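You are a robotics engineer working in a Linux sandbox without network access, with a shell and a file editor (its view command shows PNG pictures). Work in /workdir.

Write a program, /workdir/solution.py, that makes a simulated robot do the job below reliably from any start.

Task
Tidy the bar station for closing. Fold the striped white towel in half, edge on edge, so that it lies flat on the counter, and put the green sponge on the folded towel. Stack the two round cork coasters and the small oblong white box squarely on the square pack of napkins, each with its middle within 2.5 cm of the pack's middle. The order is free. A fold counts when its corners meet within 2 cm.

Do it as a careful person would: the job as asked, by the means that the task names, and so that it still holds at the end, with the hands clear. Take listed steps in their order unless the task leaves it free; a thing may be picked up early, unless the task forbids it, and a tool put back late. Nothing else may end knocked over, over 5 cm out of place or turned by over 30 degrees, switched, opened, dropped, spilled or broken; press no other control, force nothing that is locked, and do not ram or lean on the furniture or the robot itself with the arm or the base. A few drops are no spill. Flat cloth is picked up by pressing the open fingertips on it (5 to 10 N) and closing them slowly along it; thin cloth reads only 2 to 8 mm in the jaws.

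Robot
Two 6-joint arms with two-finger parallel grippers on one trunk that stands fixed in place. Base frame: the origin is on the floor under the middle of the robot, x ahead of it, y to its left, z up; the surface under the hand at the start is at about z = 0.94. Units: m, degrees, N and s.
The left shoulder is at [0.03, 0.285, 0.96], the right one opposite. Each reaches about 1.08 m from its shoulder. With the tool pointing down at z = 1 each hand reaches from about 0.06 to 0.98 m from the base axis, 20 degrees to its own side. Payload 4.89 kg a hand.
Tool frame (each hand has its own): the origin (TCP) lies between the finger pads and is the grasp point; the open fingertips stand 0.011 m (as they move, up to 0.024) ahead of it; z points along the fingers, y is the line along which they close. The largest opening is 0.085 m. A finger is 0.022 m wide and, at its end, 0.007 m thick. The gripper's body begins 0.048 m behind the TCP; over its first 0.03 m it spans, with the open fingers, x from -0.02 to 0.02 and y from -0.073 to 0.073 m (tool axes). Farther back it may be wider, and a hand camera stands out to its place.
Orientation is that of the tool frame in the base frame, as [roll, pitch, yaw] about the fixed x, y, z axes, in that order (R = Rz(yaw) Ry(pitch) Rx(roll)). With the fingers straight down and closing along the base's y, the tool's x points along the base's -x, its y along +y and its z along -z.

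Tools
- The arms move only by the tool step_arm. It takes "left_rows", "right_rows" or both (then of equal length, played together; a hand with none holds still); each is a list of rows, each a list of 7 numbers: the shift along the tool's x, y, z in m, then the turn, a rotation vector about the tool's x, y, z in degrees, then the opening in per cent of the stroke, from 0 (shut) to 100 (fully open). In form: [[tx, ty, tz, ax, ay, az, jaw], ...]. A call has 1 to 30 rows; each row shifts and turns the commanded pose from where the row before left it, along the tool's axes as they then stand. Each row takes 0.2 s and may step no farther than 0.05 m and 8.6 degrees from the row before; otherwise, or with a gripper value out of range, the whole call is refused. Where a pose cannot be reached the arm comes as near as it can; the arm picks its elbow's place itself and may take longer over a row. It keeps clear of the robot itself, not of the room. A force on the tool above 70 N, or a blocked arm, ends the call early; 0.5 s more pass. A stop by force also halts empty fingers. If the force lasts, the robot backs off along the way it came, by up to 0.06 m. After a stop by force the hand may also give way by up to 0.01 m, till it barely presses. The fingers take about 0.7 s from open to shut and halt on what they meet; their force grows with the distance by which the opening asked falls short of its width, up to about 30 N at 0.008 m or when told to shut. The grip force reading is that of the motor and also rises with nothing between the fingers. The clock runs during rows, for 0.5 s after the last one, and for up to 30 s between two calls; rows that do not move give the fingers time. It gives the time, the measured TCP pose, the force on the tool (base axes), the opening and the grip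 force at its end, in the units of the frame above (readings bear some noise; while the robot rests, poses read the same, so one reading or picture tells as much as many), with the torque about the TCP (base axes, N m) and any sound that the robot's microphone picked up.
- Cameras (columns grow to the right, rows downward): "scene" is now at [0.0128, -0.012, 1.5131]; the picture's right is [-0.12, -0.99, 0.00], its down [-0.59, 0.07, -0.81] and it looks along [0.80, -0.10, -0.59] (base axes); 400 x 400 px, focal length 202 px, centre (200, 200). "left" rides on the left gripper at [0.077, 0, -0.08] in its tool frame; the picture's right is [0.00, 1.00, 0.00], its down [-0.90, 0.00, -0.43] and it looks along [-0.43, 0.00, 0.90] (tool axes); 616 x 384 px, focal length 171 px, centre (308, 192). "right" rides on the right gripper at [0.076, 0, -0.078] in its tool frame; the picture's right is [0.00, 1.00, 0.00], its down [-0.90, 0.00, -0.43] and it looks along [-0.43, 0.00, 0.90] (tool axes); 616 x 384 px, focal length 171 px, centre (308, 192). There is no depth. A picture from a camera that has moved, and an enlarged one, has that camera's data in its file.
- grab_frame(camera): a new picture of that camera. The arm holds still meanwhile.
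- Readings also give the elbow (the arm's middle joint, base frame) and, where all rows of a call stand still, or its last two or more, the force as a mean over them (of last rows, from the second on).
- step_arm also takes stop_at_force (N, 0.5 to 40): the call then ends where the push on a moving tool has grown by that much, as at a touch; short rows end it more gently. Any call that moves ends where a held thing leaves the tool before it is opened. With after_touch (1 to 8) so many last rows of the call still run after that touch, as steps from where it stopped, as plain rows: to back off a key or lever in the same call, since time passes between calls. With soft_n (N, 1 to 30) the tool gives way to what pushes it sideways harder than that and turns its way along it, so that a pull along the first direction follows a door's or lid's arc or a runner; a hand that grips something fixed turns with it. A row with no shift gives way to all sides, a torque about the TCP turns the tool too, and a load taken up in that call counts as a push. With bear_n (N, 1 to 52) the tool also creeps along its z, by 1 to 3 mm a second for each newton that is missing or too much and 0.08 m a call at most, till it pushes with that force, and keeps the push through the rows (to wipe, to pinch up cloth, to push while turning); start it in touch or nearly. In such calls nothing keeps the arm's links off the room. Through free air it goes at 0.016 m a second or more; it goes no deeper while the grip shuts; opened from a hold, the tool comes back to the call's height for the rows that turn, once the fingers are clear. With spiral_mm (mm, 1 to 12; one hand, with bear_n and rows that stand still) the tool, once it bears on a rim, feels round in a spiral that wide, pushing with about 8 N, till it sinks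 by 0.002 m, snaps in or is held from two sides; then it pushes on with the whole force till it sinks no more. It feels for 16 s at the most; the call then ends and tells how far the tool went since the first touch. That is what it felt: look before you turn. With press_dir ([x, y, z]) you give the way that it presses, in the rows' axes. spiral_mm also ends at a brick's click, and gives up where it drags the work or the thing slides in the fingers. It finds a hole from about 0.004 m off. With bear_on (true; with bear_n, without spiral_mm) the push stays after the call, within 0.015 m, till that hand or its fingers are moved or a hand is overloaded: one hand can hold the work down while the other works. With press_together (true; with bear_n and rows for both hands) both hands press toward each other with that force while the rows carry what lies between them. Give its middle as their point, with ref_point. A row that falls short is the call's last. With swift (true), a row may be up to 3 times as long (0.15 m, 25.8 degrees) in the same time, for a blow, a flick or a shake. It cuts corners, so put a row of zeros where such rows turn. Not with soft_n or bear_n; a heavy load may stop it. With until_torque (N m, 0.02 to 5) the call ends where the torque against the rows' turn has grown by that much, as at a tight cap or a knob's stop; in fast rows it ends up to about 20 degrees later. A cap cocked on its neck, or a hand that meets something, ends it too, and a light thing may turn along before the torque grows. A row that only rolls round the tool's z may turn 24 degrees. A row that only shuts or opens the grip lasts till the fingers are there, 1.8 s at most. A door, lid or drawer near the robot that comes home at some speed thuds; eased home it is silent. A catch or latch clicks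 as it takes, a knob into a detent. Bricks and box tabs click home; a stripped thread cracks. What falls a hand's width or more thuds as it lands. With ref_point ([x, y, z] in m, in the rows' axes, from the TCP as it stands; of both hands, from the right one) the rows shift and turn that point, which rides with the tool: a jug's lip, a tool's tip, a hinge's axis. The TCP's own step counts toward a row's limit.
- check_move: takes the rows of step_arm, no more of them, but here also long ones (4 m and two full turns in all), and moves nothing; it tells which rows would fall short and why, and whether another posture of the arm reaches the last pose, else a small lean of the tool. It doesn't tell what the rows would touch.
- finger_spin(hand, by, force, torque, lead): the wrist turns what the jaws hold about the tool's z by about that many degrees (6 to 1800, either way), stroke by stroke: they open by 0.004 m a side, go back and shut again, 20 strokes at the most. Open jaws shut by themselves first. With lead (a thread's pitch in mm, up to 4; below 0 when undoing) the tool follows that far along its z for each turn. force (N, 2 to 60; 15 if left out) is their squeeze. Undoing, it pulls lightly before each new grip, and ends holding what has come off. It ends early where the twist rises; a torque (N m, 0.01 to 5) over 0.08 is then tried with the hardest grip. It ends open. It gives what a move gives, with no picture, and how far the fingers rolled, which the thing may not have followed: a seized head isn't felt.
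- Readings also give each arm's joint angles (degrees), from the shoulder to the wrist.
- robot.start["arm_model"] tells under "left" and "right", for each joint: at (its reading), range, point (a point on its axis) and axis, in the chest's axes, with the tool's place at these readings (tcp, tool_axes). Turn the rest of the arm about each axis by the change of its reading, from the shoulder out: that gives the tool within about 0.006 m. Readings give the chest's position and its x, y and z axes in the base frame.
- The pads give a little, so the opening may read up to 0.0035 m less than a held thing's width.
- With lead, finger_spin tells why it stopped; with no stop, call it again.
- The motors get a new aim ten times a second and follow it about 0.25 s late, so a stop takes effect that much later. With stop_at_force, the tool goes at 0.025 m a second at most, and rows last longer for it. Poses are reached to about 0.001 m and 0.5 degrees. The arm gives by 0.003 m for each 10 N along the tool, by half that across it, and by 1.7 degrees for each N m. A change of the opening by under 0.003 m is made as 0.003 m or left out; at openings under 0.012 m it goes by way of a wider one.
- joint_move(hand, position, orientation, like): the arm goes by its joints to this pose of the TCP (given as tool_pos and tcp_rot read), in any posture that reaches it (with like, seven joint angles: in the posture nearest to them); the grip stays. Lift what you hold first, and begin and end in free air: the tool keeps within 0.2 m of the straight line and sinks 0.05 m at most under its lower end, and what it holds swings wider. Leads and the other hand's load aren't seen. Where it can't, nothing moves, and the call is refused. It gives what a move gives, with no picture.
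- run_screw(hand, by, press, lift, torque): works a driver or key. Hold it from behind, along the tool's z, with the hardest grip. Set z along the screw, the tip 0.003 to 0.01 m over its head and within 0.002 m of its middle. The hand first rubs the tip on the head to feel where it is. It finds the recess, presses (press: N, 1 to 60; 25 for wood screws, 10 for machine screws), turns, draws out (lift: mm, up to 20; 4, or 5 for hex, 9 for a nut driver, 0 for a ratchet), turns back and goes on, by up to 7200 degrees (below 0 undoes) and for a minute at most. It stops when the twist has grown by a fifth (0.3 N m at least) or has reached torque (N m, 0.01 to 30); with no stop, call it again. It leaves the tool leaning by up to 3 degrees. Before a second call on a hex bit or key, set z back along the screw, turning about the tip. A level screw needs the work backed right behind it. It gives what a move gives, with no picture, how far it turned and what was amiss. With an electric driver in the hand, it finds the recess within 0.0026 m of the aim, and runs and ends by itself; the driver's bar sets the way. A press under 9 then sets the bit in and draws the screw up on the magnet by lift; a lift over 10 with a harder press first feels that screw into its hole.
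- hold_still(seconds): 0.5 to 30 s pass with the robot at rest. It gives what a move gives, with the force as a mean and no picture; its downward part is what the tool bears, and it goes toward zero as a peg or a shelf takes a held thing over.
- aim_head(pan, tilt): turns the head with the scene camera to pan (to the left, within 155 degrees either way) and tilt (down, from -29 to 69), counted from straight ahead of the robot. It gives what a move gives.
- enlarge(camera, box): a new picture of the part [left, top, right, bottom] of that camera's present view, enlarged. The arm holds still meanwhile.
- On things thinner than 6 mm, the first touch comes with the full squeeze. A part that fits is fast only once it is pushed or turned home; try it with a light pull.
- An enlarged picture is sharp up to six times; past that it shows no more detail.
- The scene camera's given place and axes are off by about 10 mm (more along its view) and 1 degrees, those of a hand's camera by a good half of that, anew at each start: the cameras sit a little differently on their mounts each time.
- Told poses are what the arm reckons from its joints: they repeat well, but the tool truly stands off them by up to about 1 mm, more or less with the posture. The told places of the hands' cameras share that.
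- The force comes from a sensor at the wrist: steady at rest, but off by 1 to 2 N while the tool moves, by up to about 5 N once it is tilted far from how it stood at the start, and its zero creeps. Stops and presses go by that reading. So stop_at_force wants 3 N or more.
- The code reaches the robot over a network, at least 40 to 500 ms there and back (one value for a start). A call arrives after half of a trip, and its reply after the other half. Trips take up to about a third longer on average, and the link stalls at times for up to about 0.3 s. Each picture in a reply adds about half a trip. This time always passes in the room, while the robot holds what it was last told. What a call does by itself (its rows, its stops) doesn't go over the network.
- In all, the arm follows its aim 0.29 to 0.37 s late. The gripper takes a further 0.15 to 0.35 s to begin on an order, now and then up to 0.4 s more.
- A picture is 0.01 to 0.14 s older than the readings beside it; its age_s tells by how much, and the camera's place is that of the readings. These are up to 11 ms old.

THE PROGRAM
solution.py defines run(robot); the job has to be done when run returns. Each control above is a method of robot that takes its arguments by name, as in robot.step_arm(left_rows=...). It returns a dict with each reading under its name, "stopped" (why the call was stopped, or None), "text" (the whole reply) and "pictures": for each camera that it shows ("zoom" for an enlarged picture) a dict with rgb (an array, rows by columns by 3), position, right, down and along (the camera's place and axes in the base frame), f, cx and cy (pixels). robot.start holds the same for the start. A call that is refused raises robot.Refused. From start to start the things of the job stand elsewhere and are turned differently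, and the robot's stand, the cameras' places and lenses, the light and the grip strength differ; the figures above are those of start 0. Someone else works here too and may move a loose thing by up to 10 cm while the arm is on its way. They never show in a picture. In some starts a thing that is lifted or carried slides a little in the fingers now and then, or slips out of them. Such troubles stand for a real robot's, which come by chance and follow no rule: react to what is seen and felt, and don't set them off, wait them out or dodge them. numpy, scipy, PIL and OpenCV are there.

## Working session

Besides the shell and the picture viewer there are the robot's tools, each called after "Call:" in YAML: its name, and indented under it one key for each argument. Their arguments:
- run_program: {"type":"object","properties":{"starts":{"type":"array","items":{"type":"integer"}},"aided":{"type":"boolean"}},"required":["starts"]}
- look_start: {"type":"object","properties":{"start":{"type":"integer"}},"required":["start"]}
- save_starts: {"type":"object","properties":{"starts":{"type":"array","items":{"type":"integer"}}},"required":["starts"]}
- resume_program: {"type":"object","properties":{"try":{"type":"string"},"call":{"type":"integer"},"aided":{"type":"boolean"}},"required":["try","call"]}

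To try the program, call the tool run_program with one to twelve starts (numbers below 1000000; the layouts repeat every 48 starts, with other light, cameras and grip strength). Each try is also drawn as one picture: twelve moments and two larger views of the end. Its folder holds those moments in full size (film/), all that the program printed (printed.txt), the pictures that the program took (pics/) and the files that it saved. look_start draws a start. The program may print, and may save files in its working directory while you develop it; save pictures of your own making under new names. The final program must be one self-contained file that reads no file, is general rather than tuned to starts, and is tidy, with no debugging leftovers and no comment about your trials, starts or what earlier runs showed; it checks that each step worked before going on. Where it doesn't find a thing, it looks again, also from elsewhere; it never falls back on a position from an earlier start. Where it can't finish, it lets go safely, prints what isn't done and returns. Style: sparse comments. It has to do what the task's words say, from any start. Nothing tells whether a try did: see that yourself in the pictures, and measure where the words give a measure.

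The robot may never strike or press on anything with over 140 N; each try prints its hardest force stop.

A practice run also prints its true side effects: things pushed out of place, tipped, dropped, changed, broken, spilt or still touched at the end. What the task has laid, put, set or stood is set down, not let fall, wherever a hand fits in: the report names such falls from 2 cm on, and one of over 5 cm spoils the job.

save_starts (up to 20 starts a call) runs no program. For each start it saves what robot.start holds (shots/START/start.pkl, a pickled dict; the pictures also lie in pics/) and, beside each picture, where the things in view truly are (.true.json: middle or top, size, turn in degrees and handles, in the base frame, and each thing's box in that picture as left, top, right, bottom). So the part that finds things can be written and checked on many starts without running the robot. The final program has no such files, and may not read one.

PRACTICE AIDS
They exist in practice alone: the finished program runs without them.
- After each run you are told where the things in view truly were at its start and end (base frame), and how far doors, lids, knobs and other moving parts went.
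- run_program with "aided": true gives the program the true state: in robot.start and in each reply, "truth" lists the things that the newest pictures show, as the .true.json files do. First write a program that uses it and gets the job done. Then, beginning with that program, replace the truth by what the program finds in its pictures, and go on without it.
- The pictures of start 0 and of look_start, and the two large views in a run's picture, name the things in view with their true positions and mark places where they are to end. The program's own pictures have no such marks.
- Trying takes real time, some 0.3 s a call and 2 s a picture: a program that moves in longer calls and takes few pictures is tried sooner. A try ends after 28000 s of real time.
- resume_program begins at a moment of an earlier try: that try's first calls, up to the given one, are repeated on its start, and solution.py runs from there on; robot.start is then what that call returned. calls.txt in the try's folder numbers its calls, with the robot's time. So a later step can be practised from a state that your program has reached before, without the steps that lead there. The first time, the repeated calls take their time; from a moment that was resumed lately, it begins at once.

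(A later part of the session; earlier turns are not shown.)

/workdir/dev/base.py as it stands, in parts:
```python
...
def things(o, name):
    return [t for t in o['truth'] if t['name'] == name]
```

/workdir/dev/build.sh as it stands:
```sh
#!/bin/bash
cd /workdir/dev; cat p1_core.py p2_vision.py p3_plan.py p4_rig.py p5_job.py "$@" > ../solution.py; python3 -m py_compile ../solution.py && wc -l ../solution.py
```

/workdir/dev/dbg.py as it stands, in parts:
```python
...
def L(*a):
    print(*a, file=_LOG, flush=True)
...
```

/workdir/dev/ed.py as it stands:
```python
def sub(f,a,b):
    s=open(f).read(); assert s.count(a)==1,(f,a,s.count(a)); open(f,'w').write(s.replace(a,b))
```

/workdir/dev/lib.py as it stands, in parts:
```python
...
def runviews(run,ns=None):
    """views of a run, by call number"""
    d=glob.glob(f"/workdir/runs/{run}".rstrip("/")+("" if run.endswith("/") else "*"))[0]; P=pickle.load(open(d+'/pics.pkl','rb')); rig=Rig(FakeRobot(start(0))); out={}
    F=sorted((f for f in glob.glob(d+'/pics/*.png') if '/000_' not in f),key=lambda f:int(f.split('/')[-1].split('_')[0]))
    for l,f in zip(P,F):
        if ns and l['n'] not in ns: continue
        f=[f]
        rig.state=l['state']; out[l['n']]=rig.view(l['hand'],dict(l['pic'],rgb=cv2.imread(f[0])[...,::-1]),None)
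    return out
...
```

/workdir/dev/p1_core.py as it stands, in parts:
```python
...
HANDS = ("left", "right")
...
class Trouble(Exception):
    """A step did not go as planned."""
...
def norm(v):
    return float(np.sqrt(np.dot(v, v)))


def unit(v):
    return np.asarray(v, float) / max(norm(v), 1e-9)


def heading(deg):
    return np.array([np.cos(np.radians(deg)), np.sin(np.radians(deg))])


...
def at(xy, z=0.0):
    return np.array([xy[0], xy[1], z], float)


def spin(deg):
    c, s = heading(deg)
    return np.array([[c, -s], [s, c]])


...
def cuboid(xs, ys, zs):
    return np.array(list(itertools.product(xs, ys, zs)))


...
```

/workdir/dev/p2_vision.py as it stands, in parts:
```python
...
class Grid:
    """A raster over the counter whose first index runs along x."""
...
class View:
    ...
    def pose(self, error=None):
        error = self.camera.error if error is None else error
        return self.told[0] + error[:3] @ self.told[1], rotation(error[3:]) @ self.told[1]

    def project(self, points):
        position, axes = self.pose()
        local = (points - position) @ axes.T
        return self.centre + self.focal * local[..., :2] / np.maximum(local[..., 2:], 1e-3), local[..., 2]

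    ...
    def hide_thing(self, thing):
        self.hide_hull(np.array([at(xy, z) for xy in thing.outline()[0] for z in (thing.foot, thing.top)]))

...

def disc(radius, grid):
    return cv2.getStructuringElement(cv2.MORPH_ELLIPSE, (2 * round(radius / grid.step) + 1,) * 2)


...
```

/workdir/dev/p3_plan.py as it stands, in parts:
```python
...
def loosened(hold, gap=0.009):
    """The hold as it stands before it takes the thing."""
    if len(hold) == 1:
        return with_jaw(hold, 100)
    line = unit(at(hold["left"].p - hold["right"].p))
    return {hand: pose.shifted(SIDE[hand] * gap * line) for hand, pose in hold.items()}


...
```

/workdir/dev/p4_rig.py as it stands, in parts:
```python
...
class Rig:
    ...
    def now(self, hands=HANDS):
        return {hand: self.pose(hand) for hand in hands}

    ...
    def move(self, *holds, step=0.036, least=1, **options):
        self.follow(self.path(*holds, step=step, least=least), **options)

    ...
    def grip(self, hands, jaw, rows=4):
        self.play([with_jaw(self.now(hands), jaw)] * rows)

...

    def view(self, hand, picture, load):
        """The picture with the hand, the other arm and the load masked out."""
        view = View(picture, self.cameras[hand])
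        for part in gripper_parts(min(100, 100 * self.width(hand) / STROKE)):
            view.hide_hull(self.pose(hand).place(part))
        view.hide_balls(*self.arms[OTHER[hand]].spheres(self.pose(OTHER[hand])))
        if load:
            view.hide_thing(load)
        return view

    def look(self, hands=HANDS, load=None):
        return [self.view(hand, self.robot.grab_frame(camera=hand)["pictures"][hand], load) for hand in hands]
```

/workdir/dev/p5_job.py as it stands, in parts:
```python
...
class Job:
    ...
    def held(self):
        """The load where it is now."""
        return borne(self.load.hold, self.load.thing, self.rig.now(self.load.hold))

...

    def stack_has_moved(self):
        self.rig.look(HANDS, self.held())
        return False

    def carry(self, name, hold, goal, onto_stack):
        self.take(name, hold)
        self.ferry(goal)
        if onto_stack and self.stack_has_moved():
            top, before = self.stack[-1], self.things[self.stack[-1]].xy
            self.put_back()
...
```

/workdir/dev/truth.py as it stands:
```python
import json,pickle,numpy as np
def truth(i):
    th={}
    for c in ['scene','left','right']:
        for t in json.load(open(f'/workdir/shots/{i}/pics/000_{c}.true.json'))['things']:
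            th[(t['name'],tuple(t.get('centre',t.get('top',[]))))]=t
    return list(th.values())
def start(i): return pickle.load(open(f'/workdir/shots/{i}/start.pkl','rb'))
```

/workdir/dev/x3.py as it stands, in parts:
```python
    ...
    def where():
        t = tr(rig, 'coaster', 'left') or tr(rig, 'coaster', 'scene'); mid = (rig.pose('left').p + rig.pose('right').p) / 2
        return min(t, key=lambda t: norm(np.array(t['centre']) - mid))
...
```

```bash
cd /workdir/dev; cat > t28.py <<'E'
from lib import *
import sys
C=pickle.load(open('stack.pkl','rb'))
def walls(view, thing, shifts, soft=0.06, px=1.5):
    """summed edge evidence and number of seen points for each shift"""
    camera = view.pose()[0]
    corners = thing.xy + (thing.half * [(1, 1), (-1, 1), (-1, -1), (1, -1)]) @ spin(thing.yaw).T
    edges = []
    for a, b in zip(corners, np.roll(corners, -1, axis=0)):
        if (camera[:2] - a) @ spin(-90) @ unit(b - a) > 0.015:
            edges += [(at(a, thing.foot), at(b, thing.foot), 16)] + [(at(c, thing.foot), at(c, thing.top), 8) for c in (a, b)]
    if not edges: return 0*shifts[...,0],0*shifts[...,0]
    points = np.vstack([np.linspace(a, b, n + 2)[1:-1] for a, b, n in edges])
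    ways = np.vstack([np.tile(unit(b - a), (n, 1)) for a, b, n in edges])
    P = points + np.dstack([shifts, 0 * shifts[..., 0]])[:, :, None]
    here = view.project(P)[0]; along = view.project(P + 0.001 * ways)[0] - here
    normal = along[..., ::-1] * (1, -1) / np.linalg.norm(along, axis=-1, keepdims=True)
    image = np.log(cv2.GaussianBlur(view.rgb.astype('f4').mean(axis=2), (0, 0), 0.8) + 12)
    read = lambda im, p, o: ndimage.map_coordinates(im, np.moveaxis(p[..., ::-1], -1, 0), order=o)
    step = np.abs(read(image, here + px * normal, 1) - read(image, here - px * normal, 1))
    seen = read(view.clear, here, 0)
    return (step ** 2 / (step ** 2 + soft ** 2) * seen).sum(axis=-1), seen.sum(axis=-1)
S = Grid((-0.099, -0.099), (0.1, 0.1), 0.003).xy; R = np.linalg.norm(S, axis=-1)
ims=[]
for run, views, load, top, pack in C:
    if load.kind == 'box': views = [min(views, key=lambda v: norm(v.pose()[0][:2] - pack.xy))]
    for v in views:
        v.hide_thing(load)
        if top.kind == 'coaster': v.hide_thing(top)
    e, n = np.sum([walls(v, pack, S, float(sys.argv[1]), float(sys.argv[2])) for v in views], axis=0)
    sc = (e + 3) / (n + 10)
    k = np.unravel_index(np.where(R > 0.02, sc, 0).argmax(), sc.shape)
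    near = ndimage.maximum_filter(sc, 3)
    print(run[4:], load.kind, top.kind, f'n {n[33,33]:.0f} here {sc[R<0.0045].max():.2f} away {sc[k]:.2f} at {S[k]} ring25 {np.quantile(near[(R>0.024)&(R<0.04)],[.5,.9]).round(2)}')
E
python3 t28.py 0.12 1.5
```

```text
start1 coaster pack n 64 here 0.69 away 0.54 at [-0.036 -0.066] ring25 [0.32 0.45]
start1 coaster coaster n 65 here 0.70 away 0.55 at [ 0.009 -0.024] ring25 [0.32 0.47]
start1 box coaster n 32 here 0.61 away 0.61 at [ 0.   -0.09] ring25 [0.3  0.36]
start24 coaster pack n 63 here 0.56 away 0.57 at [0.096 0.099] ring25 [0.32 0.45]
start24 coaster coaster n 69 here 0.57 away 0.56 at [0.078 0.099] ring25 [0.32 0.46]
start24 box coaster n 0 here 0.42 away 0.59 at [0.03  0.075] ring25 [0.3  0.49]
start10 coaster pack n 61 here 0.70 away 0.41 at [ 0.039 -0.045] ring25 [0.25 0.33]
start10 coaster coaster n 69 here 0.58 away 0.43 at [ 0.075 -0.03 ] ring25 [0.24 0.34]
start10 box coaster n 23 here 0.58 away 0.45 at [0.024 0.009] ring25 [0.24 0.31]
start17 coaster pack n 79 here 0.63 away 0.49 at [0.084 0.015] ring25 [0.22 0.4 ]
start17 coaster coaster n 82 here 0.66 away 0.51 at [0.084 0.012] ring25 [0.24 0.41]
start17 box coaster n 0 here 0.30 away 0.30 at [-0.099 -0.099] ring25 [0.3 0.3]
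start18 coaster pack n 62 here 0.57 away 0.40 at [-0.027  0.018] ring25 [0.25 0.32]
start18 coaster coaster n 71 here 0.58 away 0.40 at [-0.027  0.018] ring25 [0.27 0.33]
start18 box coaster n 32 here 0.62 away 0.46 at [ 0.003 -0.039] ring25 [0.3  0.36]
start19 coaster pack n 64 here 0.54 away 0.37 at [-0.018  0.012] ring25 [0.26 0.32]
start19 coaster coaster n 83 here 0.59 away 0.44 at [0.006 0.024] ring25 [0.27 0.36]
start19 box coaster n 32 here 0.64 away 0.55 at [ 0.021 -0.033] ring25 [0.29 0.43]
start20 coaster pack n 60 here 0.72 away 0.57 at [ 0.033 -0.048] ring25 [0.24 0.33]
start20 coaster coaster n 81 here 0.65 away 0.52 at [0.015 0.015] ring25 [0.3  0.38]
start20 box coaster n 32 here 0.56 away 0.49 at [ 0.054 -0.06 ] ring25 [0.3  0.43]
start21 coaster pack n 98 here 0.70 away 0.38 at [0.    0.021] ring25 [0.24 0.32]
start21 coaster coaster n 106 here 0.69 away 0.41 at [0.    0.021] ring25 [0.26 0.33]
start21 box coaster n 32 here 0.59 away 0.61 at [ 0.081 -0.027] ring25 [0.28 0.35]
start22 coaster pack n 62 here 0.53 away 0.46 at [-0.015  0.015] ring25 [0.25 0.37]
start22 coaster coaster n 82 here 0.58 away 0.43 at [-0.015  0.063] ring25 [0.28 0.34]
start22 box coaster n 32 here 0.73 away 0.59 at [ 0.066 -0.096] ring25 [0.23 0.38]
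start26 coaster pack n 64 here 0.58 away 0.60 at [ 0.003 -0.096] ring25 [0.22 0.29]
start26 coaster coaster n 64 here 0.60 away 0.58 at [-0.036 -0.099] ring25 [0.21 0.31]
start26 box coaster n 32 here 0.60 away 0.61 at [ 0.027 -0.024] ring25 [0.3 0.4]
start27 coaster pack n 60 here 0.52 away 0.39 at [0.012 0.063] ring25 [0.22 0.3 ]
start27 coaster coaster n 64 here 0.56 away 0.37 at [0.006 0.021] ring25 [0.23 0.33]
start27 box coaster n 32 here 0.65 away 0.44 at [ 0.018 -0.012] ring25 [0.3 0.4]
start28 coaster pack n 99 here 0.67 away 0.45 at [0.018 0.012] ring25 [0.25 0.34]
start28 coaster coaster n 98 here 0.77 away 0.55 at [-0.015  0.021] ring25 [0.24 0.39]
start28 box coaster n 32 here 0.66 away 0.60 at [0.033 0.003] ring25 [0.28 0.42]
start29 coaster pack n 79 here 0.54 away 0.39 at [0.009 0.021] ring25 [0.26 0.34]
start29 coaster coaster n 64 here 0.63 away 0.41 at [0.015 0.018] ring25 [0.24 0.34]
start29 box coaster n 32 here 0.64 away 0.60 at [ 0.015 -0.024] ring25 [0.29 0.36]
start44 coaster pack n 62 here 0.59 away 0.40 at [-0.015 -0.018] ring25 [0.22 0.33]
start44 coaster coaster n 66 here 0.61 away 0.42 at [ 0.03  -0.009] ring25 [0.22 0.37]
start44 box coaster n 28 here 0.62 away 0.51 at [ 0.012 -0.018] ring25 [0.28 0.35]
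```

```bash
cd /workdir/dev; python3 - <<'E'
from ed import sub
sub('p2_vision.py','''def disc(radius, grid):''','''def wall_support(views, block):
    """How well the edges of a covered block's walls show where it is believed to stand; 0.55 if none is in view."""
    corners = block.xy + block.half * [(1, 1), (-1, 1), (-1, -1), (1, -1)] @ spin(block.yaw).T
    shifts = cuboid((-0.003, 0, 0.003), (-0.003, 0, 0.003), (0,))[:, None]
    evidence, count = np.full(len(shifts), 5.5), 10
    for view, (a, b) in itertools.product(views, zip(corners, np.roll(corners, -1, axis=0))):
        if (view.pose()[0][:2] - a) @ spin(-90) @ unit(b - a) < 0.015:
            continue
        image = np.log(cv2.GaussianBlur(view.rgb.mean(axis=2), (0, 0), 0.8) + 12)
        for start, end, n in [(at(a, block.foot), at(b, block.foot), 16)] + [(at(c, block.foot), at(c, block.top), 8) for c in (a, b)]:
            pixels = view.project(np.linspace(start, end, n + 2)[1:-1] + shifts)[0].astype(np.float32)
            normal = np.float32(1.5 * spin(90) @ unit(pixels[0, -1] - pixels[0, 0]))
            step = np.subtract(*(cv2.remap(image, pixels + side * normal, None, cv2.INTER_LINEAR) for side in (1, -1)))
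            seen = cv2.remap(view.clear, pixels, None, cv2.INTER_NEAREST)
            evidence, count = evidence + (seen * step ** 2 / (step ** 2 + 0.015)).sum(axis=1), count + seen.sum(axis=1)
    return (evidence / count).max()


def disc(radius, grid):''')
sub('p5_job.py','''    def stack_has_moved(self):
        self.rig.look(HANDS, self.held())
        return False
''','''    def stack_has_moved(self):
        """Whether the pack fails to show under the load; after a false alarm it is trusted once."""
        if self.false_alarm:
            return False
        views = self.rig.look(self.load.hold)
        for view, cover in itertools.product(views, [self.held()] + [self.things[name] for name in self.stack[1:]]):
            view.hide_thing(cover)
        return wall_support(views, self.things["pack"]) < 0.47
''')
sub('p4_rig.py','''    def view(self, hand, picture, load):
        """The picture with the hand, the other arm and the load masked out."""''','''    def view(self, hand, picture):
        """The picture with the hand and the other arm masked out."""''')
sub('p4_rig.py','''        if load:
            view.hide_thing(load)
''','')
sub('p4_rig.py','''    def look(self, hands=HANDS, load=None):
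        return [self.view(hand, self.robot.grab_frame(camera=hand)["pictures"][hand], load) for hand in hands]''','''    def look(self, hands=HANDS):
        return [self.view(hand, self.robot.grab_frame(camera=hand)["pictures"][hand]) for hand in hands]''')
E
sed -i 's/\[\.\.\.,::-1\]),None)/[...,::-1]))/g' lib.py
cat >> dbg.py <<'E'
_ws = wall_support
def wall_support(*a):
    r = _ws(*a); L(f'     walls {r:.2f}'); return r
E
cat > t29.py <<'E'
from lib import *
C=pickle.load(open('stack.pkl','rb')); H=[];A=[]
for run, views, load, top, pack in C:
    if load.kind == 'box': views = [min(views, key=lambda v: norm(v.pose()[0][:2] - pack.xy))]
    for v in views:
        v.rgb=v.rgb.astype('f4'); v.hide_thing(load)
        if top.kind == 'coaster': v.hide_thing(top)
    H.append(wall_support(views,pack)); A+=[wall_support(views,replace(pack,xy=pack.xy+r*heading(a))) for r in (0.025,0.05) for a in range(0,360,60)]
print(np.sort(H).round(2)); print(np.mean(np.array(A)<0.47))
E
python3 t29.py
```

```text
[0.55 0.55 0.56 0.56 0.57 0.58 0.59 0.6  0.6  0.6  0.6  0.6  0.6  0.61 0.62 0.62 0.62 0.62 0.63 0.65 0.65 0.65 0.66 0.66 0.67 0.67 0.68 0.69 0.69 0.69 0.69 0.71 0.71
 0.72 0.72 0.72 0.72 0.73 0.73 0.76 0.79 0.79]
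0.8293650793650794
```

```bash
cd /workdir/dev; cat > inj.py <<'E'

# ======== fault injection (development only)
import json
def which(robot):
    mine = np.array([t['centre'] for t in robot.start['truth'] if t['name'] in ('coaster', 'napkin pack')])
    def d(s):
        T = np.array([t['centre'] for c in ('scene', 'left', 'right') for t in json.load(open(f'/workdir/shots/{s}/pics/000_{c}.true.json'))['things'] if t['name'] in ('coaster', 'napkin pack')])
        return np.linalg.norm(mine[:, None] - T, axis=-1).min(axis=1).sum()
    return min(range(48), key=d)
FAULT = []
def once(tag):
    if tag in FAULT:
        FAULT.remove(tag); L('!! INJECT', tag); return True
def _patch(cls, name):
    def deco(f):
        old = getattr(cls, name); setattr(cls, name, lambda self, *a, **k: f(old, self, *a, **k))
    return deco
@_patch(Job, 'ferry')
def _(old, self, goal):
    kind = self.load.thing.kind
    for tag, left in (('drop ', None), ('edge ', 0.06)):
        if once(tag + kind):
            here = self.held(); d = norm(goal.xy - here.xy); t = 0.5 if left is None else 1 - left / d
            old(self, replace(goal, xy=here.xy + t * (goal.xy - here.xy), yaw=here.yaw))
            if kind == 'coaster': self.rig.move(loosened(self.rig.now(), 0.004))
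            else: self.rig.grip(self.load.hold, 85)
            raise Trouble('injected drop')
    if once('off ' + kind): goal = replace(goal, xy=goal.xy + ((0.016, 0.01) if kind != 'sponge' else (0.045, 0.0)))
    old(self, goal)
@_patch(Job, 'stack_has_moved')
def _(old, self):
    return False if any('off' in f for f in PLAN) else old(self)
@_patch(Job, 'stack_goals')
def _(old, self, name):
    if once(f'belief {len(self.stack)}'):
        for n in self.stack: self.things[n] = replace(self.things[n], xy=self.things[n].xy + (-0.025, 0.025))
    return old(self, name)
@_patch(Job, 'pinch')
def _(old, self, hold):
    old(self, hold)
    if once('pinch'):
        self.rig.grip(['left'], 15); self.rig.grip(['left'], 0); raise Trouble('injected lost pinch')
@_patch(Job, 'lay')
def _(old, self, way):
    if once('hang'):
        self.rig.move(way[0], step=0.015); self.rig.grip(['left'], 15); self.rig.grip(['left'], 0); raise Trouble('injected lost hang')
    old(self, way)
PLANS = {31: ['drop box', 'drop sponge'], 32: ['off box', 'off sponge'], 35: ['off coaster'], 38: ['belief 1'], 40: ['belief 2', 'pinch'], 42: ['belief 3', 'pinch'],
         47: ['hang'], 2: ['edge coaster'], 3: ['edge box'], 4: ['drop coaster', 'edge sponge'], 5: ['edge coaster', 'drop box'], 6: ['edge box', 'drop sponge']}
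PLAN = []
_run2 = run
def run(robot):
    PLAN[:] = FAULT[:] = PLANS.get(which(robot), []); print('faults', FAULT)
    _run2(robot)
E
./build.sh dbg.py inj.py; grep -h -A12 "^review" ../runs/02[78]*/log.txt >/dev/null; for d in ../runs/02[78]*; do awk '/^review/{f=1} f&&/refine coaster/{if($(NF-1)>m)m=$(NF-1)} END{printf "%s ", m}' $d/log.txt; done
```

```text
1574 ../solution.py
0.28  0.33 0.41 0.35 0.33 0.31 0.30 0.32 0.27 0.33 0.34 0.30 0.31 
```

Call:
run_program:
  starts: [31,32,35,38,40,42,47,2,3,4,5,6]
  aided: true

```text
start 31: the program ran to its end; ended at 293 s after 152 calls; force stops 0; side effects: none; picture: runs/030_start31/film.png
truly, at the start (base frame, m): bar towel middle [0.544, 0.231, 0.941], its own corners [[0.69, 0.073, 0.941], [0.692, 0.375, 0.941], [0.408, 0.383, 0.941], [0.406, 0.082, 0.943]], 100% lying open; mixing counter top [0.76, -0.6, 0.94], turned 90.0 degrees; coaster middle [0.581, -0.052, 0.943], turned 83.0 degrees; napkin pack middle [0.914, -0.105, 0.96], turned 162.0 degrees; coaster middle [0.433, -0.32, 0.943], turned -12.0 degrees; cocktail pick box middle [0.757, 0.032, 0.955], turned 90.0 degrees; sponge middle [0.919, 0.323, 0.956]; rinser plate middle [0.695, -0.288, 0.963], slid to -0.0 (shut 0.0, open 0.006); ice block middle [0.64, -0.508, 1.01], turned 85.0 degrees; small shaker tin middle [0.775, -0.525, 1.183], turned 90.0 degrees; shaker tin middle [0.775, -0.525, 1.05], turned 90.0 degrees
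truly, at the end (base frame, m): bar towel middle [0.513, 0.231, 0.942], its own corners [[0.576, 0.075, 0.943], [0.583, 0.376, 0.943], [0.593, 0.377, 0.941], [0.577, 0.076, 0.941]], 54% lying open; coaster middle [0.914, -0.108, 0.983], turned 71.0 degrees; napkin pack middle [0.915, -0.105, 0.96], turned 162.0 degrees; coaster middle [0.915, -0.109, 0.989], turned -3.0 degrees; cocktail pick box middle [0.914, -0.108, 1.007], turned 73.0 degrees; sponge middle [0.516, 0.234, 0.958]; ice block middle [0.64, -0.508, 1.01], turned 85.0 degrees; cutting board middle [0.579, -0.584, 0.96], turned 92.0 degrees; rinser plate middle [0.695, -0.288, 0.963], slid to -0.0 (shut 0.0, open 0.006); small shaker tin middle [0.775, -0.525, 1.183], turned 90.0 degrees
truly, parts that move: rinser plate slides from 0 (shut) to 6 (open) mm: -0 at the start, -0 to -0 on the way, -0 at the end
faults ['drop box', 'drop sponge']
Trouble: injected drop
Trouble: the first coaster is not in the fingers
Trouble: injected drop

start 32: the program ran to its end; ended at 262 s after 137 calls; force stops 0; side effects: none; picture: runs/030_start32/film.png
truly, at the start (base frame, m): bar towel middle [0.544, 0.181, 0.941], its own corners [[0.69, 0.023, 0.941], [0.692, 0.325, 0.941], [0.408, 0.333, 0.941], [0.406, 0.032, 0.943]], 100% lying open; coaster middle [0.646, -0.116, 0.943], turned -40.0 degrees; napkin pack middle [0.879, 0.039, 0.96], turned -29.0 degrees; coaster middle [0.532, -0.303, 0.943], turned -26.0 degrees; cocktail pick box middle [0.927, -0.148, 0.955], turned 90.0 degrees; sponge middle [0.978, 0.305, 0.956]; rinser plate middle [0.695, -0.338, 0.963], slid to -0.0 (shut 0.0, open 0.006)
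truly, at the end (base frame, m): bar towel middle [0.503, 0.182, 0.942], its own corners [[0.572, 0.025, 0.943], [0.579, 0.326, 0.943], [0.571, 0.33, 0.941], [0.565, 0.029, 0.941]], 50% lying open; coaster middle [0.879, 0.037, 0.983], turned -30.0 degrees; napkin pack middle [0.879, 0.039, 0.96], turned -29.0 degrees; coaster middle [0.878, 0.036, 0.989], turned -27.0 degrees; cocktail pick box middle [0.891, 0.045, 1.007], turned 151.0 degrees; sponge middle [0.505, 0.182, 0.958]; ice block middle [0.64, -0.558, 1.01], turned 85.0 degrees; cutting board middle [0.579, -0.634, 0.96], turned 92.0 degrees; rinser plate middle [0.695, -0.338, 0.963], slid to -0.0 (shut 0.0, open 0.006)
truly, parts that move: rinser plate slides from 0 (shut) to 6 (open) mm: -0 at the start, -0 to -0 on the way, -0 at the end
faults ['off box', 'off sponge']
Trouble: the fingers met something on their way down

start 35: the program ran to its end; ended at 232 s after 124 calls; force stops 0; side effects: none; picture: runs/030_start35/film.png
truly, at the start (base frame, m): bar towel middle [0.594, 0.181, 0.941], its own corners [[0.74, 0.023, 0.941], [0.742, 0.325, 0.941], [0.458, 0.333, 0.941], [0.456, 0.032, 0.943]], 100% lying open; coaster middle [0.509, -0.093, 0.943], turned -121.0 degrees; napkin pack middle [0.888, -0.206, 0.96], turned 85.0 degrees; coaster middle [0.566, -0.326, 0.943], turned -34.0 degrees; cocktail pick box middle [0.805, 0.066, 0.955], turned 90.0 degrees; sponge middle [0.938, 0.21, 0.956]; rinser plate middle [0.745, -0.338, 0.963], slid to -0.0 (shut 0.0, open 0.006); ice block middle [0.69, -0.558, 1.01], turned 85.0 degrees
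truly, at the end (base frame, m): bar towel middle [0.554, 0.181, 0.942], its own corners [[0.621, 0.022, 0.943], [0.63, 0.324, 0.943], [0.621, 0.332, 0.941], [0.616, 0.03, 0.941]], 51% lying open; coaster middle [0.888, -0.208, 0.989], turned -131.0 degrees; napkin pack middle [0.888, -0.204, 0.96], turned 86.0 degrees; coaster middle [0.886, -0.208, 0.983], turned -47.0 degrees; cocktail pick box middle [0.886, -0.208, 1.007], turned 85.0 degrees; sponge middle [0.558, 0.18, 0.958]; ice block middle [0.69, -0.558, 1.01], turned 85.0 degrees; cutting board middle [0.629, -0.634, 0.96], turned 92.0 degrees
truly, parts that move: rinser plate slides from 0 (shut) to 6 (open) mm: -0 at the start, -0 to -0 on the way, -0 at the end
faults ['off coaster']

start 38: the program ran to its end; ended at 319 s after 154 calls; force stops 0; side effects: none; picture: runs/030_start38/film.png
truly, at the start (base frame, m): bar towel middle [0.544, 0.281, 0.941], its own corners [[0.69, 0.123, 0.941], [0.692, 0.425, 0.941], [0.408, 0.433, 0.941], [0.406, 0.132, 0.943]], 100% lying open; coaster middle [0.46, 0.05, 0.943], turned 78.0 degrees; napkin pack middle [0.801, 0.004, 0.96], turned -67.0 degrees; coaster middle [0.511, -0.144, 0.943], turned -51.0 degrees; cocktail pick box middle [0.978, 0.178, 0.955], turned 90.0 degrees; sponge middle [0.829, 0.135, 0.956]; rinser plate middle [0.695, -0.238, 0.963], slid to -0.0 (shut 0.0, open 0.006); ice block middle [0.64, -0.458, 1.01], turned 85.0 degrees; small shaker tin middle [0.775, -0.475, 1.183], turned 90.0 degrees; shaker tin middle [0.775, -0.475, 1.05], turned 90.0 degrees; cutting board middle [0.579, -0.534, 0.96], turned 92.0 degrees
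truly, at the end (base frame, m): bar towel middle [0.505, 0.281, 0.942], its own corners [[0.57, 0.123, 0.943], [0.579, 0.425, 0.943], [0.578, 0.429, 0.941], [0.566, 0.128, 0.941]], 51% lying open; mixing counter top [0.76, -0.55, 0.94], turned 90.0 degrees; coaster middle [0.803, 0.004, 0.989], turned 25.0 degrees; napkin pack middle [0.801, 0.004, 0.96], turned -67.0 degrees; coaster middle [0.803, 0.003, 0.983], turned -81.0 degrees; cocktail pick box middle [0.804, 0.004, 1.007], turned 113.0 degrees; sponge middle [0.508, 0.281, 0.958]; ice block middle [0.64, -0.458, 1.01], turned 85.0 degrees; cutting board middle [0.579, -0.534, 0.96], turned 92.0 degrees; small shaker tin middle [0.775, -0.475, 1.183], turned 90.0 degrees; rinser plate middle [0.695, -0.238, 0.963], slid to -0.0 (shut 0.0, open 0.006); shaker tin middle [0.775, -0.475, 1.05], turned 90.0 degrees
truly, parts that move: rinser plate slides from 0 (shut) to 6 (open) mm: -0 at the start, -0 to -0 on the way, -0 at the end
faults ['belief 1']
Trouble: a move fell short: stopped in row 10 (left hand): the held thing left the tool; the commanded pose is now the measured one

start 40: the program ran to its end; ended at 316 s after 161 calls; force stops 0; side effects: none; picture: runs/030_start40/film.png
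truly, at the start (base frame, m): bar towel middle [0.544, 0.281, 0.941], its own corners [[0.69, 0.123, 0.941], [0.692, 0.425, 0.941], [0.408, 0.433, 0.941], [0.406, 0.132, 0.943]], 100% lying open; coaster middle [0.452, -0.066, 0.943], turned 179.0 degrees; napkin pack middle [0.865, -0.106, 0.96], turned -155.0 degrees; coaster middle [0.454, -0.243, 0.943], turned -129.0 degrees; cocktail pick box middle [0.92, 0.212, 0.955], turned 90.0 degrees; sponge middle [0.789, 0.13, 0.956]; rinser plate middle [0.695, -0.238, 0.963], slid to -0.0 (shut 0.0, open 0.006); ice block middle [0.64, -0.458, 1.01], turned 85.0 degrees; small shaker tin middle [0.775, -0.475, 1.183], turned 90.0 degrees; shaker tin middle [0.775, -0.475, 1.05], turned 90.0 degrees; cutting board middle [0.579, -0.534, 0.96], turned 92.0 degrees
truly, at the end (base frame, m): bar towel middle [0.493, 0.284, 0.942], its own corners [[0.549, 0.125, 0.943], [0.567, 0.425, 0.943], [0.578, 0.426, 0.941], [0.551, 0.126, 0.941]], 54% lying open; mixing counter top [0.76, -0.55, 0.94], turned 90.0 degrees; coaster middle [0.866, -0.107, 0.983], turned 157.0 degrees; napkin pack middle [0.865, -0.106, 0.96], turned -155.0 degrees; coaster middle [0.866, -0.106, 0.989], turned -151.0 degrees; cocktail pick box middle [0.866, -0.109, 1.007], turned 26.0 degrees; sponge middle [0.499, 0.286, 0.958]; ice block middle [0.64, -0.458, 1.01], turned 85.0 degrees; cutting board middle [0.579, -0.534, 0.96], turned 92.0 degrees; small shaker tin middle [0.775, -0.475, 1.183], turned 90.0 degrees; rinser plate middle [0.695, -0.238, 0.963], slid to -0.0 (shut 0.0, open 0.006); shaker tin middle [0.775, -0.475, 1.05], turned 90.0 degrees
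truly, parts that move: rinser plate slides from 0 (shut) to 6 (open) mm: -0 at the start, -0 to -0 on the way, -0 at the end
faults ['belief 2', 'pinch']
Trouble: injected lost pinch

start 42: the program ran to its end; ended at 309 s after 158 calls; force stops 0; side effects: none; picture: runs/030_start42/film.png
truly, at the start (base frame, m): bar towel middle [0.544, 0.182, 0.941], its own corners [[0.69, 0.024, 0.941], [0.692, 0.325, 0.941], [0.408, 0.333, 0.941], [0.406, 0.032, 0.943]], 100% lying open; mixing counter top [0.76, -0.65, 0.94], turned 90.0 degrees; coaster middle [0.537, -0.134, 0.943], turned 44.0 degrees; napkin pack middle [0.929, -0.084, 0.96], turned 130.0 degrees; coaster middle [0.441, -0.338, 0.943], turned 80.0 degrees; cocktail pick box middle [1.036, 0.131, 0.955], turned 90.0 degrees; sponge middle [0.869, 0.16, 0.956]; rinser plate middle [0.695, -0.338, 0.963], slid to -0.0 (shut 0.0, open 0.006)
truly, at the end (base frame, m): bar towel middle [0.485, 0.183, 0.942], its own corners [[0.552, 0.027, 0.943], [0.553, 0.329, 0.943], [0.56, 0.33, 0.941], [0.548, 0.028, 0.941]], 52% lying open; coaster middle [0.928, -0.084, 0.983], turned 43.0 degrees; napkin pack middle [0.929, -0.083, 0.96], turned 130.0 degrees; coaster middle [0.928, -0.083, 0.989], turned 88.0 degrees; cocktail pick box middle [0.928, -0.084, 1.007], turned 41.0 degrees; sponge middle [0.489, 0.184, 0.958]; ice block middle [0.64, -0.558, 1.01], turned 85.0 degrees; cutting board middle [0.579, -0.634, 0.96], turned 92.0 degrees; rinser plate middle [0.695, -0.338, 0.963], slid to -0.0 (shut 0.0, open 0.006)
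truly, parts that move: rinser plate slides from 0 (shut) to 6 (open) mm: -0 at the start, -0 to -0 on the way, -0 at the end
faults ['belief 3', 'pinch']
Trouble: injected lost pinch

start 47: the program ran to its end; ended at 262 s after 147 calls; force stops 0; side effects: none; picture: runs/030_start47/film.png
truly, at the start (base frame, m): bar towel middle [0.544, 0.231, 0.941], its own corners [[0.69, 0.073, 0.941], [0.692, 0.375, 0.941], [0.408, 0.383, 0.941], [0.406, 0.082, 0.943]], 100% lying open; mixing counter top [0.76, -0.6, 0.94], turned 90.0 degrees; coaster middle [0.477, -0.144, 0.943], turned 83.0 degrees; napkin pack middle [0.609, -0.053, 0.96], turned -60.0 degrees; coaster middle [0.516, -0.297, 0.943], turned 124.0 degrees; cocktail pick box middle [0.888, -0.105, 0.955], turned 90.0 degrees; sponge middle [0.792, 0.196, 0.956]; rinser plate middle [0.695, -0.288, 0.963], slid to -0.0 (shut 0.0, open 0.006); ice block middle [0.64, -0.508, 1.01], turned 85.0 degrees; small shaker tin middle [0.775, -0.525, 1.183], turned 90.0 degrees; shaker tin middle [0.775, -0.525, 1.05], turned 90.0 degrees; cutting board middle [0.579, -0.584, 0.96], turned 92.0 degrees
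truly, at the end (base frame, m): bar towel middle [0.584, 0.177, 0.948], its own corners [[0.585, 0.029, 0.941], [0.624, 0.299, 0.941], [0.621, 0.304, 0.943], [0.546, 0.059, 0.951]], 33% lying open; coaster middle [0.612, -0.053, 0.983], turned 83.0 degrees; napkin pack middle [0.609, -0.053, 0.96], turned -60.0 degrees; coaster middle [0.612, -0.052, 0.989], turned 133.0 degrees; cocktail pick box middle [0.61, -0.054, 1.007], turned 120.0 degrees; sponge middle [0.604, 0.19, 0.964]; ice block middle [0.64, -0.508, 1.01], turned 85.0 degrees; cutting board middle [0.579, -0.584, 0.96], turned 92.0 degrees; rinser plate middle [0.695, -0.288, 0.963], slid to -0.0 (shut 0.0, open 0.006); small shaker tin middle [0.775, -0.525, 1.183], turned 90.0 degrees
truly, parts that move: rinser plate slides from 0 (shut) to 6 (open) mm: -0 at the start, -0 to -0 on the way, -0 at the end
faults ['hang']
Trouble: injected lost hang
Trouble: the fingers met something on their way down
Not done: the towel is not folded edge on edge

start 2: the program ran to its end; ended at 332 s after 191 calls; force stops 0; side effects: none; picture: runs/030_start2/film.png
truly, at the start (base frame, m): bar towel middle [0.544, 0.232, 0.941], its own corners [[0.689, 0.074, 0.941], [0.692, 0.375, 0.941], [0.408, 0.383, 0.941], [0.406, 0.082, 0.943]], 100% lying open; coaster middle [0.462, 0.007, 0.943], turned 69.0 degrees; napkin pack middle [0.92, 0.036, 0.96], turned 97.0 degrees; coaster middle [0.531, -0.155, 0.943], turned 85.0 degrees; cocktail pick box middle [0.807, 0.155, 0.955], turned 90.0 degrees; sponge middle [0.949, 0.305, 0.956]
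truly, at the end (base frame, m): bar towel middle [0.505, 0.233, 0.942], its own corners [[0.569, 0.073, 0.943], [0.582, 0.375, 0.943], [0.579, 0.379, 0.941], [0.564, 0.078, 0.941]], 51% lying open; coaster middle [0.923, 0.035, 0.989], turned 17.0 degrees; napkin pack middle [0.92, 0.038, 0.96], turned 97.0 degrees; coaster middle [0.92, 0.037, 0.983], turned 62.0 degrees; cocktail pick box middle [0.923, 0.034, 1.007], turned 98.0 degrees; sponge middle [0.512, 0.234, 0.958]; ice block middle [0.64, -0.508, 1.01], turned 85.0 degrees; cutting board middle [0.579, -0.584, 0.96], turned 92.0 degrees; rinser plate middle [0.695, -0.288, 0.963], slid to -0.0 (shut 0.0, open 0.006); small shaker tin middle [0.775, -0.525, 1.183], turned 90.0 degrees
truly, parts that move: rinser plate slides from 0 (shut) to 6 (open) mm: -0 at the start, -0 to -0 on the way, -0 at the end
faults ['edge coaster']
Trouble: injected drop
Trouble: the second coaster is not to be found

start 3: the program ran to its end; ended at 632 s after 372 calls; force stops 0; side effects: pick box tipped; picture: runs/030_start3/film.png
truly, at the start (base frame, m): bar towel middle [0.544, 0.132, 0.941], its own corners [[0.69, -0.026, 0.941], [0.692, 0.275, 0.941], [0.408, 0.283, 0.941], [0.406, -0.018, 0.943]], 100% lying open; coaster middle [0.594, -0.196, 0.943], turned -92.0 degrees; napkin pack middle [0.731, -0.099, 0.96], turned 138.0 degrees; coaster middle [0.542, -0.389, 0.943], turned 117.0 degrees; cocktail pick box middle [1.012, -0.031, 0.955], turned 90.0 degrees; sponge middle [0.78, 0.108, 0.956]; rinser plate middle [0.695, -0.388, 0.963], slid to -0.0 (shut 0.0, open 0.006); ice block middle [0.64, -0.608, 1.01], turned 85.0 degrees
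truly, at the end (base frame, m): bar towel middle [0.503, 0.132, 0.942], its own corners [[0.57, -0.027, 0.943], [0.58, 0.275, 0.943], [0.573, 0.28, 0.941], [0.563, -0.022, 0.941]], 51% lying open; coaster middle [0.732, -0.101, 0.983], turned -92.0 degrees; napkin pack middle [0.731, -0.099, 0.96], turned 138.0 degrees; coaster middle [0.728, -0.101, 0.989], turned 115.0 degrees; cocktail pick box middle [0.811, -0.083, 0.982], turned 102.0 degrees; sponge middle [0.504, 0.132, 0.958]; ice block middle [0.64, -0.608, 1.01], turned 85.0 degrees; rinser plate middle [0.695, -0.388, 0.963], slid to -0.0 (shut 0.0, open 0.006); cutting board middle [0.579, -0.684, 0.96], turned 92.0 degrees
truly, parts that move: rinser plate slides from 0 (shut) to 6 (open) mm: -0 at the start, -0 to -0 on the way, -0 at the end
faults ['edge box']
Trouble: injected drop
Trouble: the box is not to be found
Trouble: the box is not to be found
Trouble: the box is not to be found
Trouble: the box is not to be found
Trouble: the box is not to be found
Trouble: the box is not to be found
Trouble: the box is not to be found
Not done: the box is not on the pack of napkins

start 4: the program ran to its end; ended at 282 s after 140 calls; force stops 0; side effects: none; picture: runs/030_start4/film.png
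truly, at the start (base frame, m): bar towel middle [0.544, 0.181, 0.941], its own corners [[0.69, 0.023, 0.941], [0.692, 0.325, 0.941], [0.408, 0.333, 0.941], [0.406, 0.032, 0.943]], 100% lying open; coaster middle [0.576, -0.159, 0.943], turned 167.0 degrees; napkin pack middle [0.906, -0.043, 0.96], turned 166.0 degrees; coaster middle [0.527, -0.321, 0.943], turned -154.0 degrees; cocktail pick box middle [0.782, 0.014, 0.955], turned 90.0 degrees; sponge middle [0.89, 0.263, 0.956]; rinser plate middle [0.695, -0.338, 0.963], slid to -0.0 (shut 0.0, open 0.006); ice block middle [0.64, -0.558, 1.01], turned 85.0 degrees; small shaker tin middle [0.775, -0.575, 1.183], turned 90.0 degrees
truly, at the end (base frame, m): bar towel middle [0.512, 0.183, 0.942], its own corners [[0.585, 0.03, 0.943], [0.577, 0.33, 0.943], [0.583, 0.329, 0.941], [0.581, 0.032, 0.941]], 51% lying open; coaster middle [0.905, -0.043, 0.983], turned 156.0 degrees; napkin pack middle [0.906, -0.043, 0.96], turned 165.0 degrees; coaster middle [0.905, -0.043, 0.989], turned -156.0 degrees; cocktail pick box middle [0.905, -0.043, 1.007], turned 76.0 degrees; sponge middle [0.509, 0.183, 0.958]; ice block middle [0.64, -0.558, 1.01], turned 85.0 degrees; cutting board middle [0.579, -0.634, 0.96], turned 92.0 degrees; rinser plate middle [0.695, -0.338, 0.963], slid to -0.0 (shut 0.0, open 0.006)
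truly, parts that move: rinser plate slides from 0 (shut) to 6 (open) mm: -0 at the start, -0 to -0 on the way, -0 at the end
faults ['drop coaster', 'edge sponge']
Trouble: injected drop
Trouble: injected drop

start 5: the program ran to its end; ended at 677 s after 317 calls; force stops 0; side effects: none; picture: runs/030_start5/film.png
truly, at the start (base frame, m): bar towel middle [0.544, 0.231, 0.941], its own corners [[0.69, 0.073, 0.941], [0.692, 0.375, 0.941], [0.408, 0.383, 0.941], [0.406, 0.082, 0.943]], 100% lying open; mixing counter top [0.76, -0.6, 0.94], turned 90.0 degrees; coaster middle [0.442, -0.037, 0.943], turned 159.0 degrees; napkin pack middle [0.738, -0.127, 0.96], turned -166.0 degrees; coaster middle [0.542, -0.199, 0.943], turned 67.0 degrees; cocktail pick box middle [1.021, -0.06, 0.955], turned 90.0 degrees; sponge middle [0.99, 0.157, 0.956]; rinser plate middle [0.695, -0.288, 0.963], slid to -0.0 (shut 0.0, open 0.006); ice block middle [0.64, -0.508, 1.01], turned 85.0 degrees; small shaker tin middle [0.775, -0.525, 1.183], turned 90.0 degrees
truly, at the end (base frame, m): bar towel middle [0.506, 0.23, 0.942], its own corners [[0.575, 0.076, 0.943], [0.577, 0.378, 0.942], [0.582, 0.373, 0.941], [0.564, 0.072, 0.941]], 52% lying open; coaster middle [0.442, -0.037, 0.943], turned 159.0 degrees; napkin pack middle [0.738, -0.127, 0.96], turned -166.0 degrees; coaster middle [0.661, -0.134, 0.965], turned 80.0 degrees; cocktail pick box middle [1.021, -0.06, 0.955], turned 90.0 degrees; sponge middle [0.508, 0.231, 0.958]; ice block middle [0.64, -0.508, 1.01], turned 85.0 degrees; cutting board middle [0.579, -0.584, 0.96], turned 92.0 degrees; rinser plate middle [0.695, -0.288, 0.963], slid to -0.0 (shut 0.0, open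 0.006); small shaker tin middle [0.775, -0.525, 1.183], turned 90.0 degrees
truly, parts that move: rinser plate slides from 0 (shut) to 6 (open) mm: -0 at the start, -0 to -0 on the way, -0 at the end
faults ['edge coaster', 'drop box']
Trouble: injected drop
Trouble: the second coaster is not to be found
Trouble: the fingers met something on their way down
Trouble: the fingers met something on their way down
Trouble: the second coaster is not to be found
Trouble: the fingers met something on their way down
Trouble: the second coaster is not to be found
Trouble: the second coaster is not to be found
Not done: the first coaster is not on the pack of napkins
Not done: the second coaster is not on the pack of napkins
Not done: the box is not on the pack of napkins

start 6: the program ran to its end; ended at 752 s after 388 calls; force stops 0; side effects: none; picture: runs/030_start6/film.png
truly, at the start (base frame, m): bar towel middle [0.594, 0.231, 0.941], its own corners [[0.74, 0.073, 0.941], [0.742, 0.375, 0.941], [0.458, 0.383, 0.941], [0.456, 0.082, 0.943]], 100% lying open; coaster middle [0.506, -0.147, 0.943], turned 108.0 degrees; napkin pack middle [0.864, 0.106, 0.96], turned -106.0 degrees; coaster middle [0.598, -0.309, 0.943], turned 142.0 degrees; cocktail pick box middle [0.975, 0.006, 0.955], turned 90.0 degrees; sponge middle [0.933, 0.3, 0.956]; rinser plate middle [0.745, -0.288, 0.963], slid to -0.0 (shut 0.0, open 0.006); ice block middle [0.69, -0.508, 1.01], turned 85.0 degrees; cutting board middle [0.629, -0.584, 0.96], turned 92.0 degrees; small shaker tin middle [0.825, -0.525, 1.183], turned 90.0 degrees
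truly, at the end (base frame, m): bar towel middle [0.555, 0.231, 0.942], its own corners [[0.62, 0.073, 0.943], [0.63, 0.374, 0.943], [0.629, 0.377, 0.941], [0.613, 0.076, 0.941]], 51% lying open; mixing counter top [0.81, -0.6, 0.94], turned 90.0 degrees; coaster middle [0.864, 0.104, 0.983], turned 96.0 degrees; napkin pack middle [0.864, 0.106, 0.96], turned -105.0 degrees; coaster middle [0.862, 0.105, 0.989], turned 149.0 degrees; cocktail pick box middle [0.933, 0.053, 0.982], turned 59.0 degrees; sponge middle [0.557, 0.231, 0.958]; ice block middle [0.69, -0.508, 1.01], turned 85.0 degrees; cutting board middle [0.629, -0.584, 0.96], turned 92.0 degrees
truly, parts that move: rinser plate slides from 0 (shut) to 6 (open) mm: -0 at the start, -0 to -0 on the way, -0 at the end
faults ['edge box', 'drop sponge']
Trouble: injected drop
Trouble: injected drop
Trouble: the box is not to be found
Trouble: the box is not to be found
Trouble: the box is not to be found
Trouble: the box is not to be found
Trouble: the box is not to be found
Trouble: the box is not to be found
Trouble: the box is not to be found
Not done: the box is not on the pack of napkins
```

```bash
cd /workdir/dev; grep -v refine ../runs/030_start38/log.txt | grep -B32 -A22 -m1 TROUBLE | cut -c1-180; echo; grep -h walls ../runs/030_*/log.txt | awk '{printf "%s ",$2}'; grep -l "left the tool" ../runs/0*/log.txt ../runs/0*/printed.txt
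```

```text
  #103 t=223 19s n=30 l[0.82,0.061,1.026] F[2.2,5.6,-0.4] w0.0 g18 r[0.773,-0.051,1.021] F[-2.8,-6.2,0.1] w0.0 g18 
holding
  -> True 6.4 [-60.  14.   6.]
  #104 t=225 4s n=5 bear_n=10 press_together=True l[0.82,0.062,1.026] F[3.5,8.8,-0.3] w0.0 g18 r[0.774,-0.051,1.021] F[-4.4,-10.1,-0.8] w0.0 g18 
stack_has_moved
     walls 0.74
  -> False
set_down
  #107 t=227 4s n=6 stop_at_force=4.0 l[0.82,0.062,1.015] F[0.3,-0.4,-1.5] w0.0 g18 r[0.775,-0.051,1.01] F[0.2,-1.5,0.4] w0.0 g18 STOP stopped in row 5 (right hand): the force on t
release
  #108 t=229 3s n=5 l[0.824,0.072,1.02] F[-0.5,-0.8,-0.6] w0.0 g23 r[0.771,-0.061,1.014] F[0.,0.,0.4] w0.0 g23 
  #109 t=232 3s n=10 l[0.811,0.077,1.143] F[-0.4,-0.9,-0.9] w85.1 g0 r[0.758,-0.057,1.138] F[0.7,-0.2,0.4] w85.1 g0 
find first coaster
spot first coaster
  -> True [0.803,0.004] yaw 0 foot 0.986 true [0.803, 0.004, 0.989] tilt 0 err 0.6
find first coaster
  #112 t=236 3s n=7 l[0.769,0.134,1.17] F[0.4,-0.8,-0.4] w85.1 g0 r[0.768,-0.126,1.17] F[0.1,-0.6,0.2] w85.1 g0 
spot first coaster
  -> True [0.803,0.003] yaw 0 foot 0.986 true [0.803, 0.003, 0.983] tilt 0 err 0.2
bring box
  #115 t=241 5s n=17 l[0.953,0.178,1.088] F[-0.6,-0.7,0.1] w85.1 g0 r[0.359,-0.399,1.2] F[0.4,0.2,0.] w85.1 g0 
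spot box
  -> True [0.977,0.177] yaw 0 foot 0.940 true [0.978, 0.178, 0.955] tilt 0 err 1.4
carry box
take box
  #117 t=244 5s n=5 l[0.955,0.177,1.012] F[-0.7,-0.8,0.5] w85.1 g0 
  #118 t=248 5s n=13 stop_at_force=4 l[0.974,0.178,0.967] F[-0.1,-0.7,-0.7] w85.1 g0 
  #119 t=250 6s n=6 l[0.974,0.178,0.967] F[-0.5,-1.,-0.5] w58.7 g21 
holding
  -> True 0.3 [ 0. 22.  0.]
ferry
  #120 t=253 8s n=18 l[0.889,0.093,1.032] F[-0.5,-0.9,-0.2] w50.4 g0 STOP stopped in row 10 (left hand): the held thing left the tool; the commanded pose is now the
  TROUBLE in ferry a move fell short: stopped in row 10 (left hand): the held thing left the tool; the commanded pose is now the measured one
  TROUBLE in carry a move fell short: stopped in row 10 (left hand): the held thing left the tool; the commanded pose is now the measured one
  TROUBLE in bring a move fell short: stopped in row 10 (left hand): the held thing left the tool; the commanded pose is now the measured one
  TROUBLE in pile a move fell short: stopped in row 10 (left hand): the held thing left the tool; the commanded pose is now the measured one
let_go
holding
  -> False 0.2 [ 0. 22.  0.]
release
  #121 t=256 5s n=4 l[0.889,0.093,1.032] F[-0.2,-0.7,0.] w85.1 g0 
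  #122 t=258 4s n=10 l[0.87,0.09,1.152] F[-0.3,-0.6,-1.2] w85.1 g0 
pile
find first coaster
  #123 t=263 7s n=18 l[0.769,0.132,1.17] F[-0.4,-1.1,0.] w85.1 g0 r[0.768,-0.127,1.169] F[0.,0.,0.3] w85.1 g0 
  ** #124 cocktail pick box now at [0.934, 0.134, 0.955] tilt 0
spot first coaster
  -> True [0.803,0.004] yaw 0 foot 0.986 true [0.803, 0.004, 0.989] tilt 0 err 0.4
bring box
  #126 t=268 7s n=17 l[0.88,0.091,1.09] F[-0.7,-0.9,-0.7] w85.1 g0 r[0.361,-0.401,1.199] F[0.4,-0.5,0.4] w85.1 g0 
spot box
  -> True [0.932,0.132] yaw 6 foot 0.940 true [0.934, 0.134, 0.955] tilt 0 err 2.9
  #128 t=272 4s n=5 l[0.903,0.137,1.089] F[0.4,-0.8,-0.3] w85.1 g0 
spot box
  -> True [0.932,0.133] yaw 6 foot 0.940 true [0.934, 0.134, 0.955] tilt 0 err 2.7

0.65 0.80 0.46 0.63 0.64 0.55 0.64 0.66 0.30 0.67 0.74 0.68 0.61 0.62 0.73 0.68 0.29 0.78 0.66 0.66 0.63 0.22 0.64 0.83 0.75 0.65 0.61 0.62 ../runs/030_start38/log.txt
../runs/015_start0/printed.txt
../runs/017_start10/printed.txt
../runs/023_start11/printed.txt
../runs/023_start9/printed.txt
../runs/024_start2/printed.txt
../runs/030_start38/printed.txt
```

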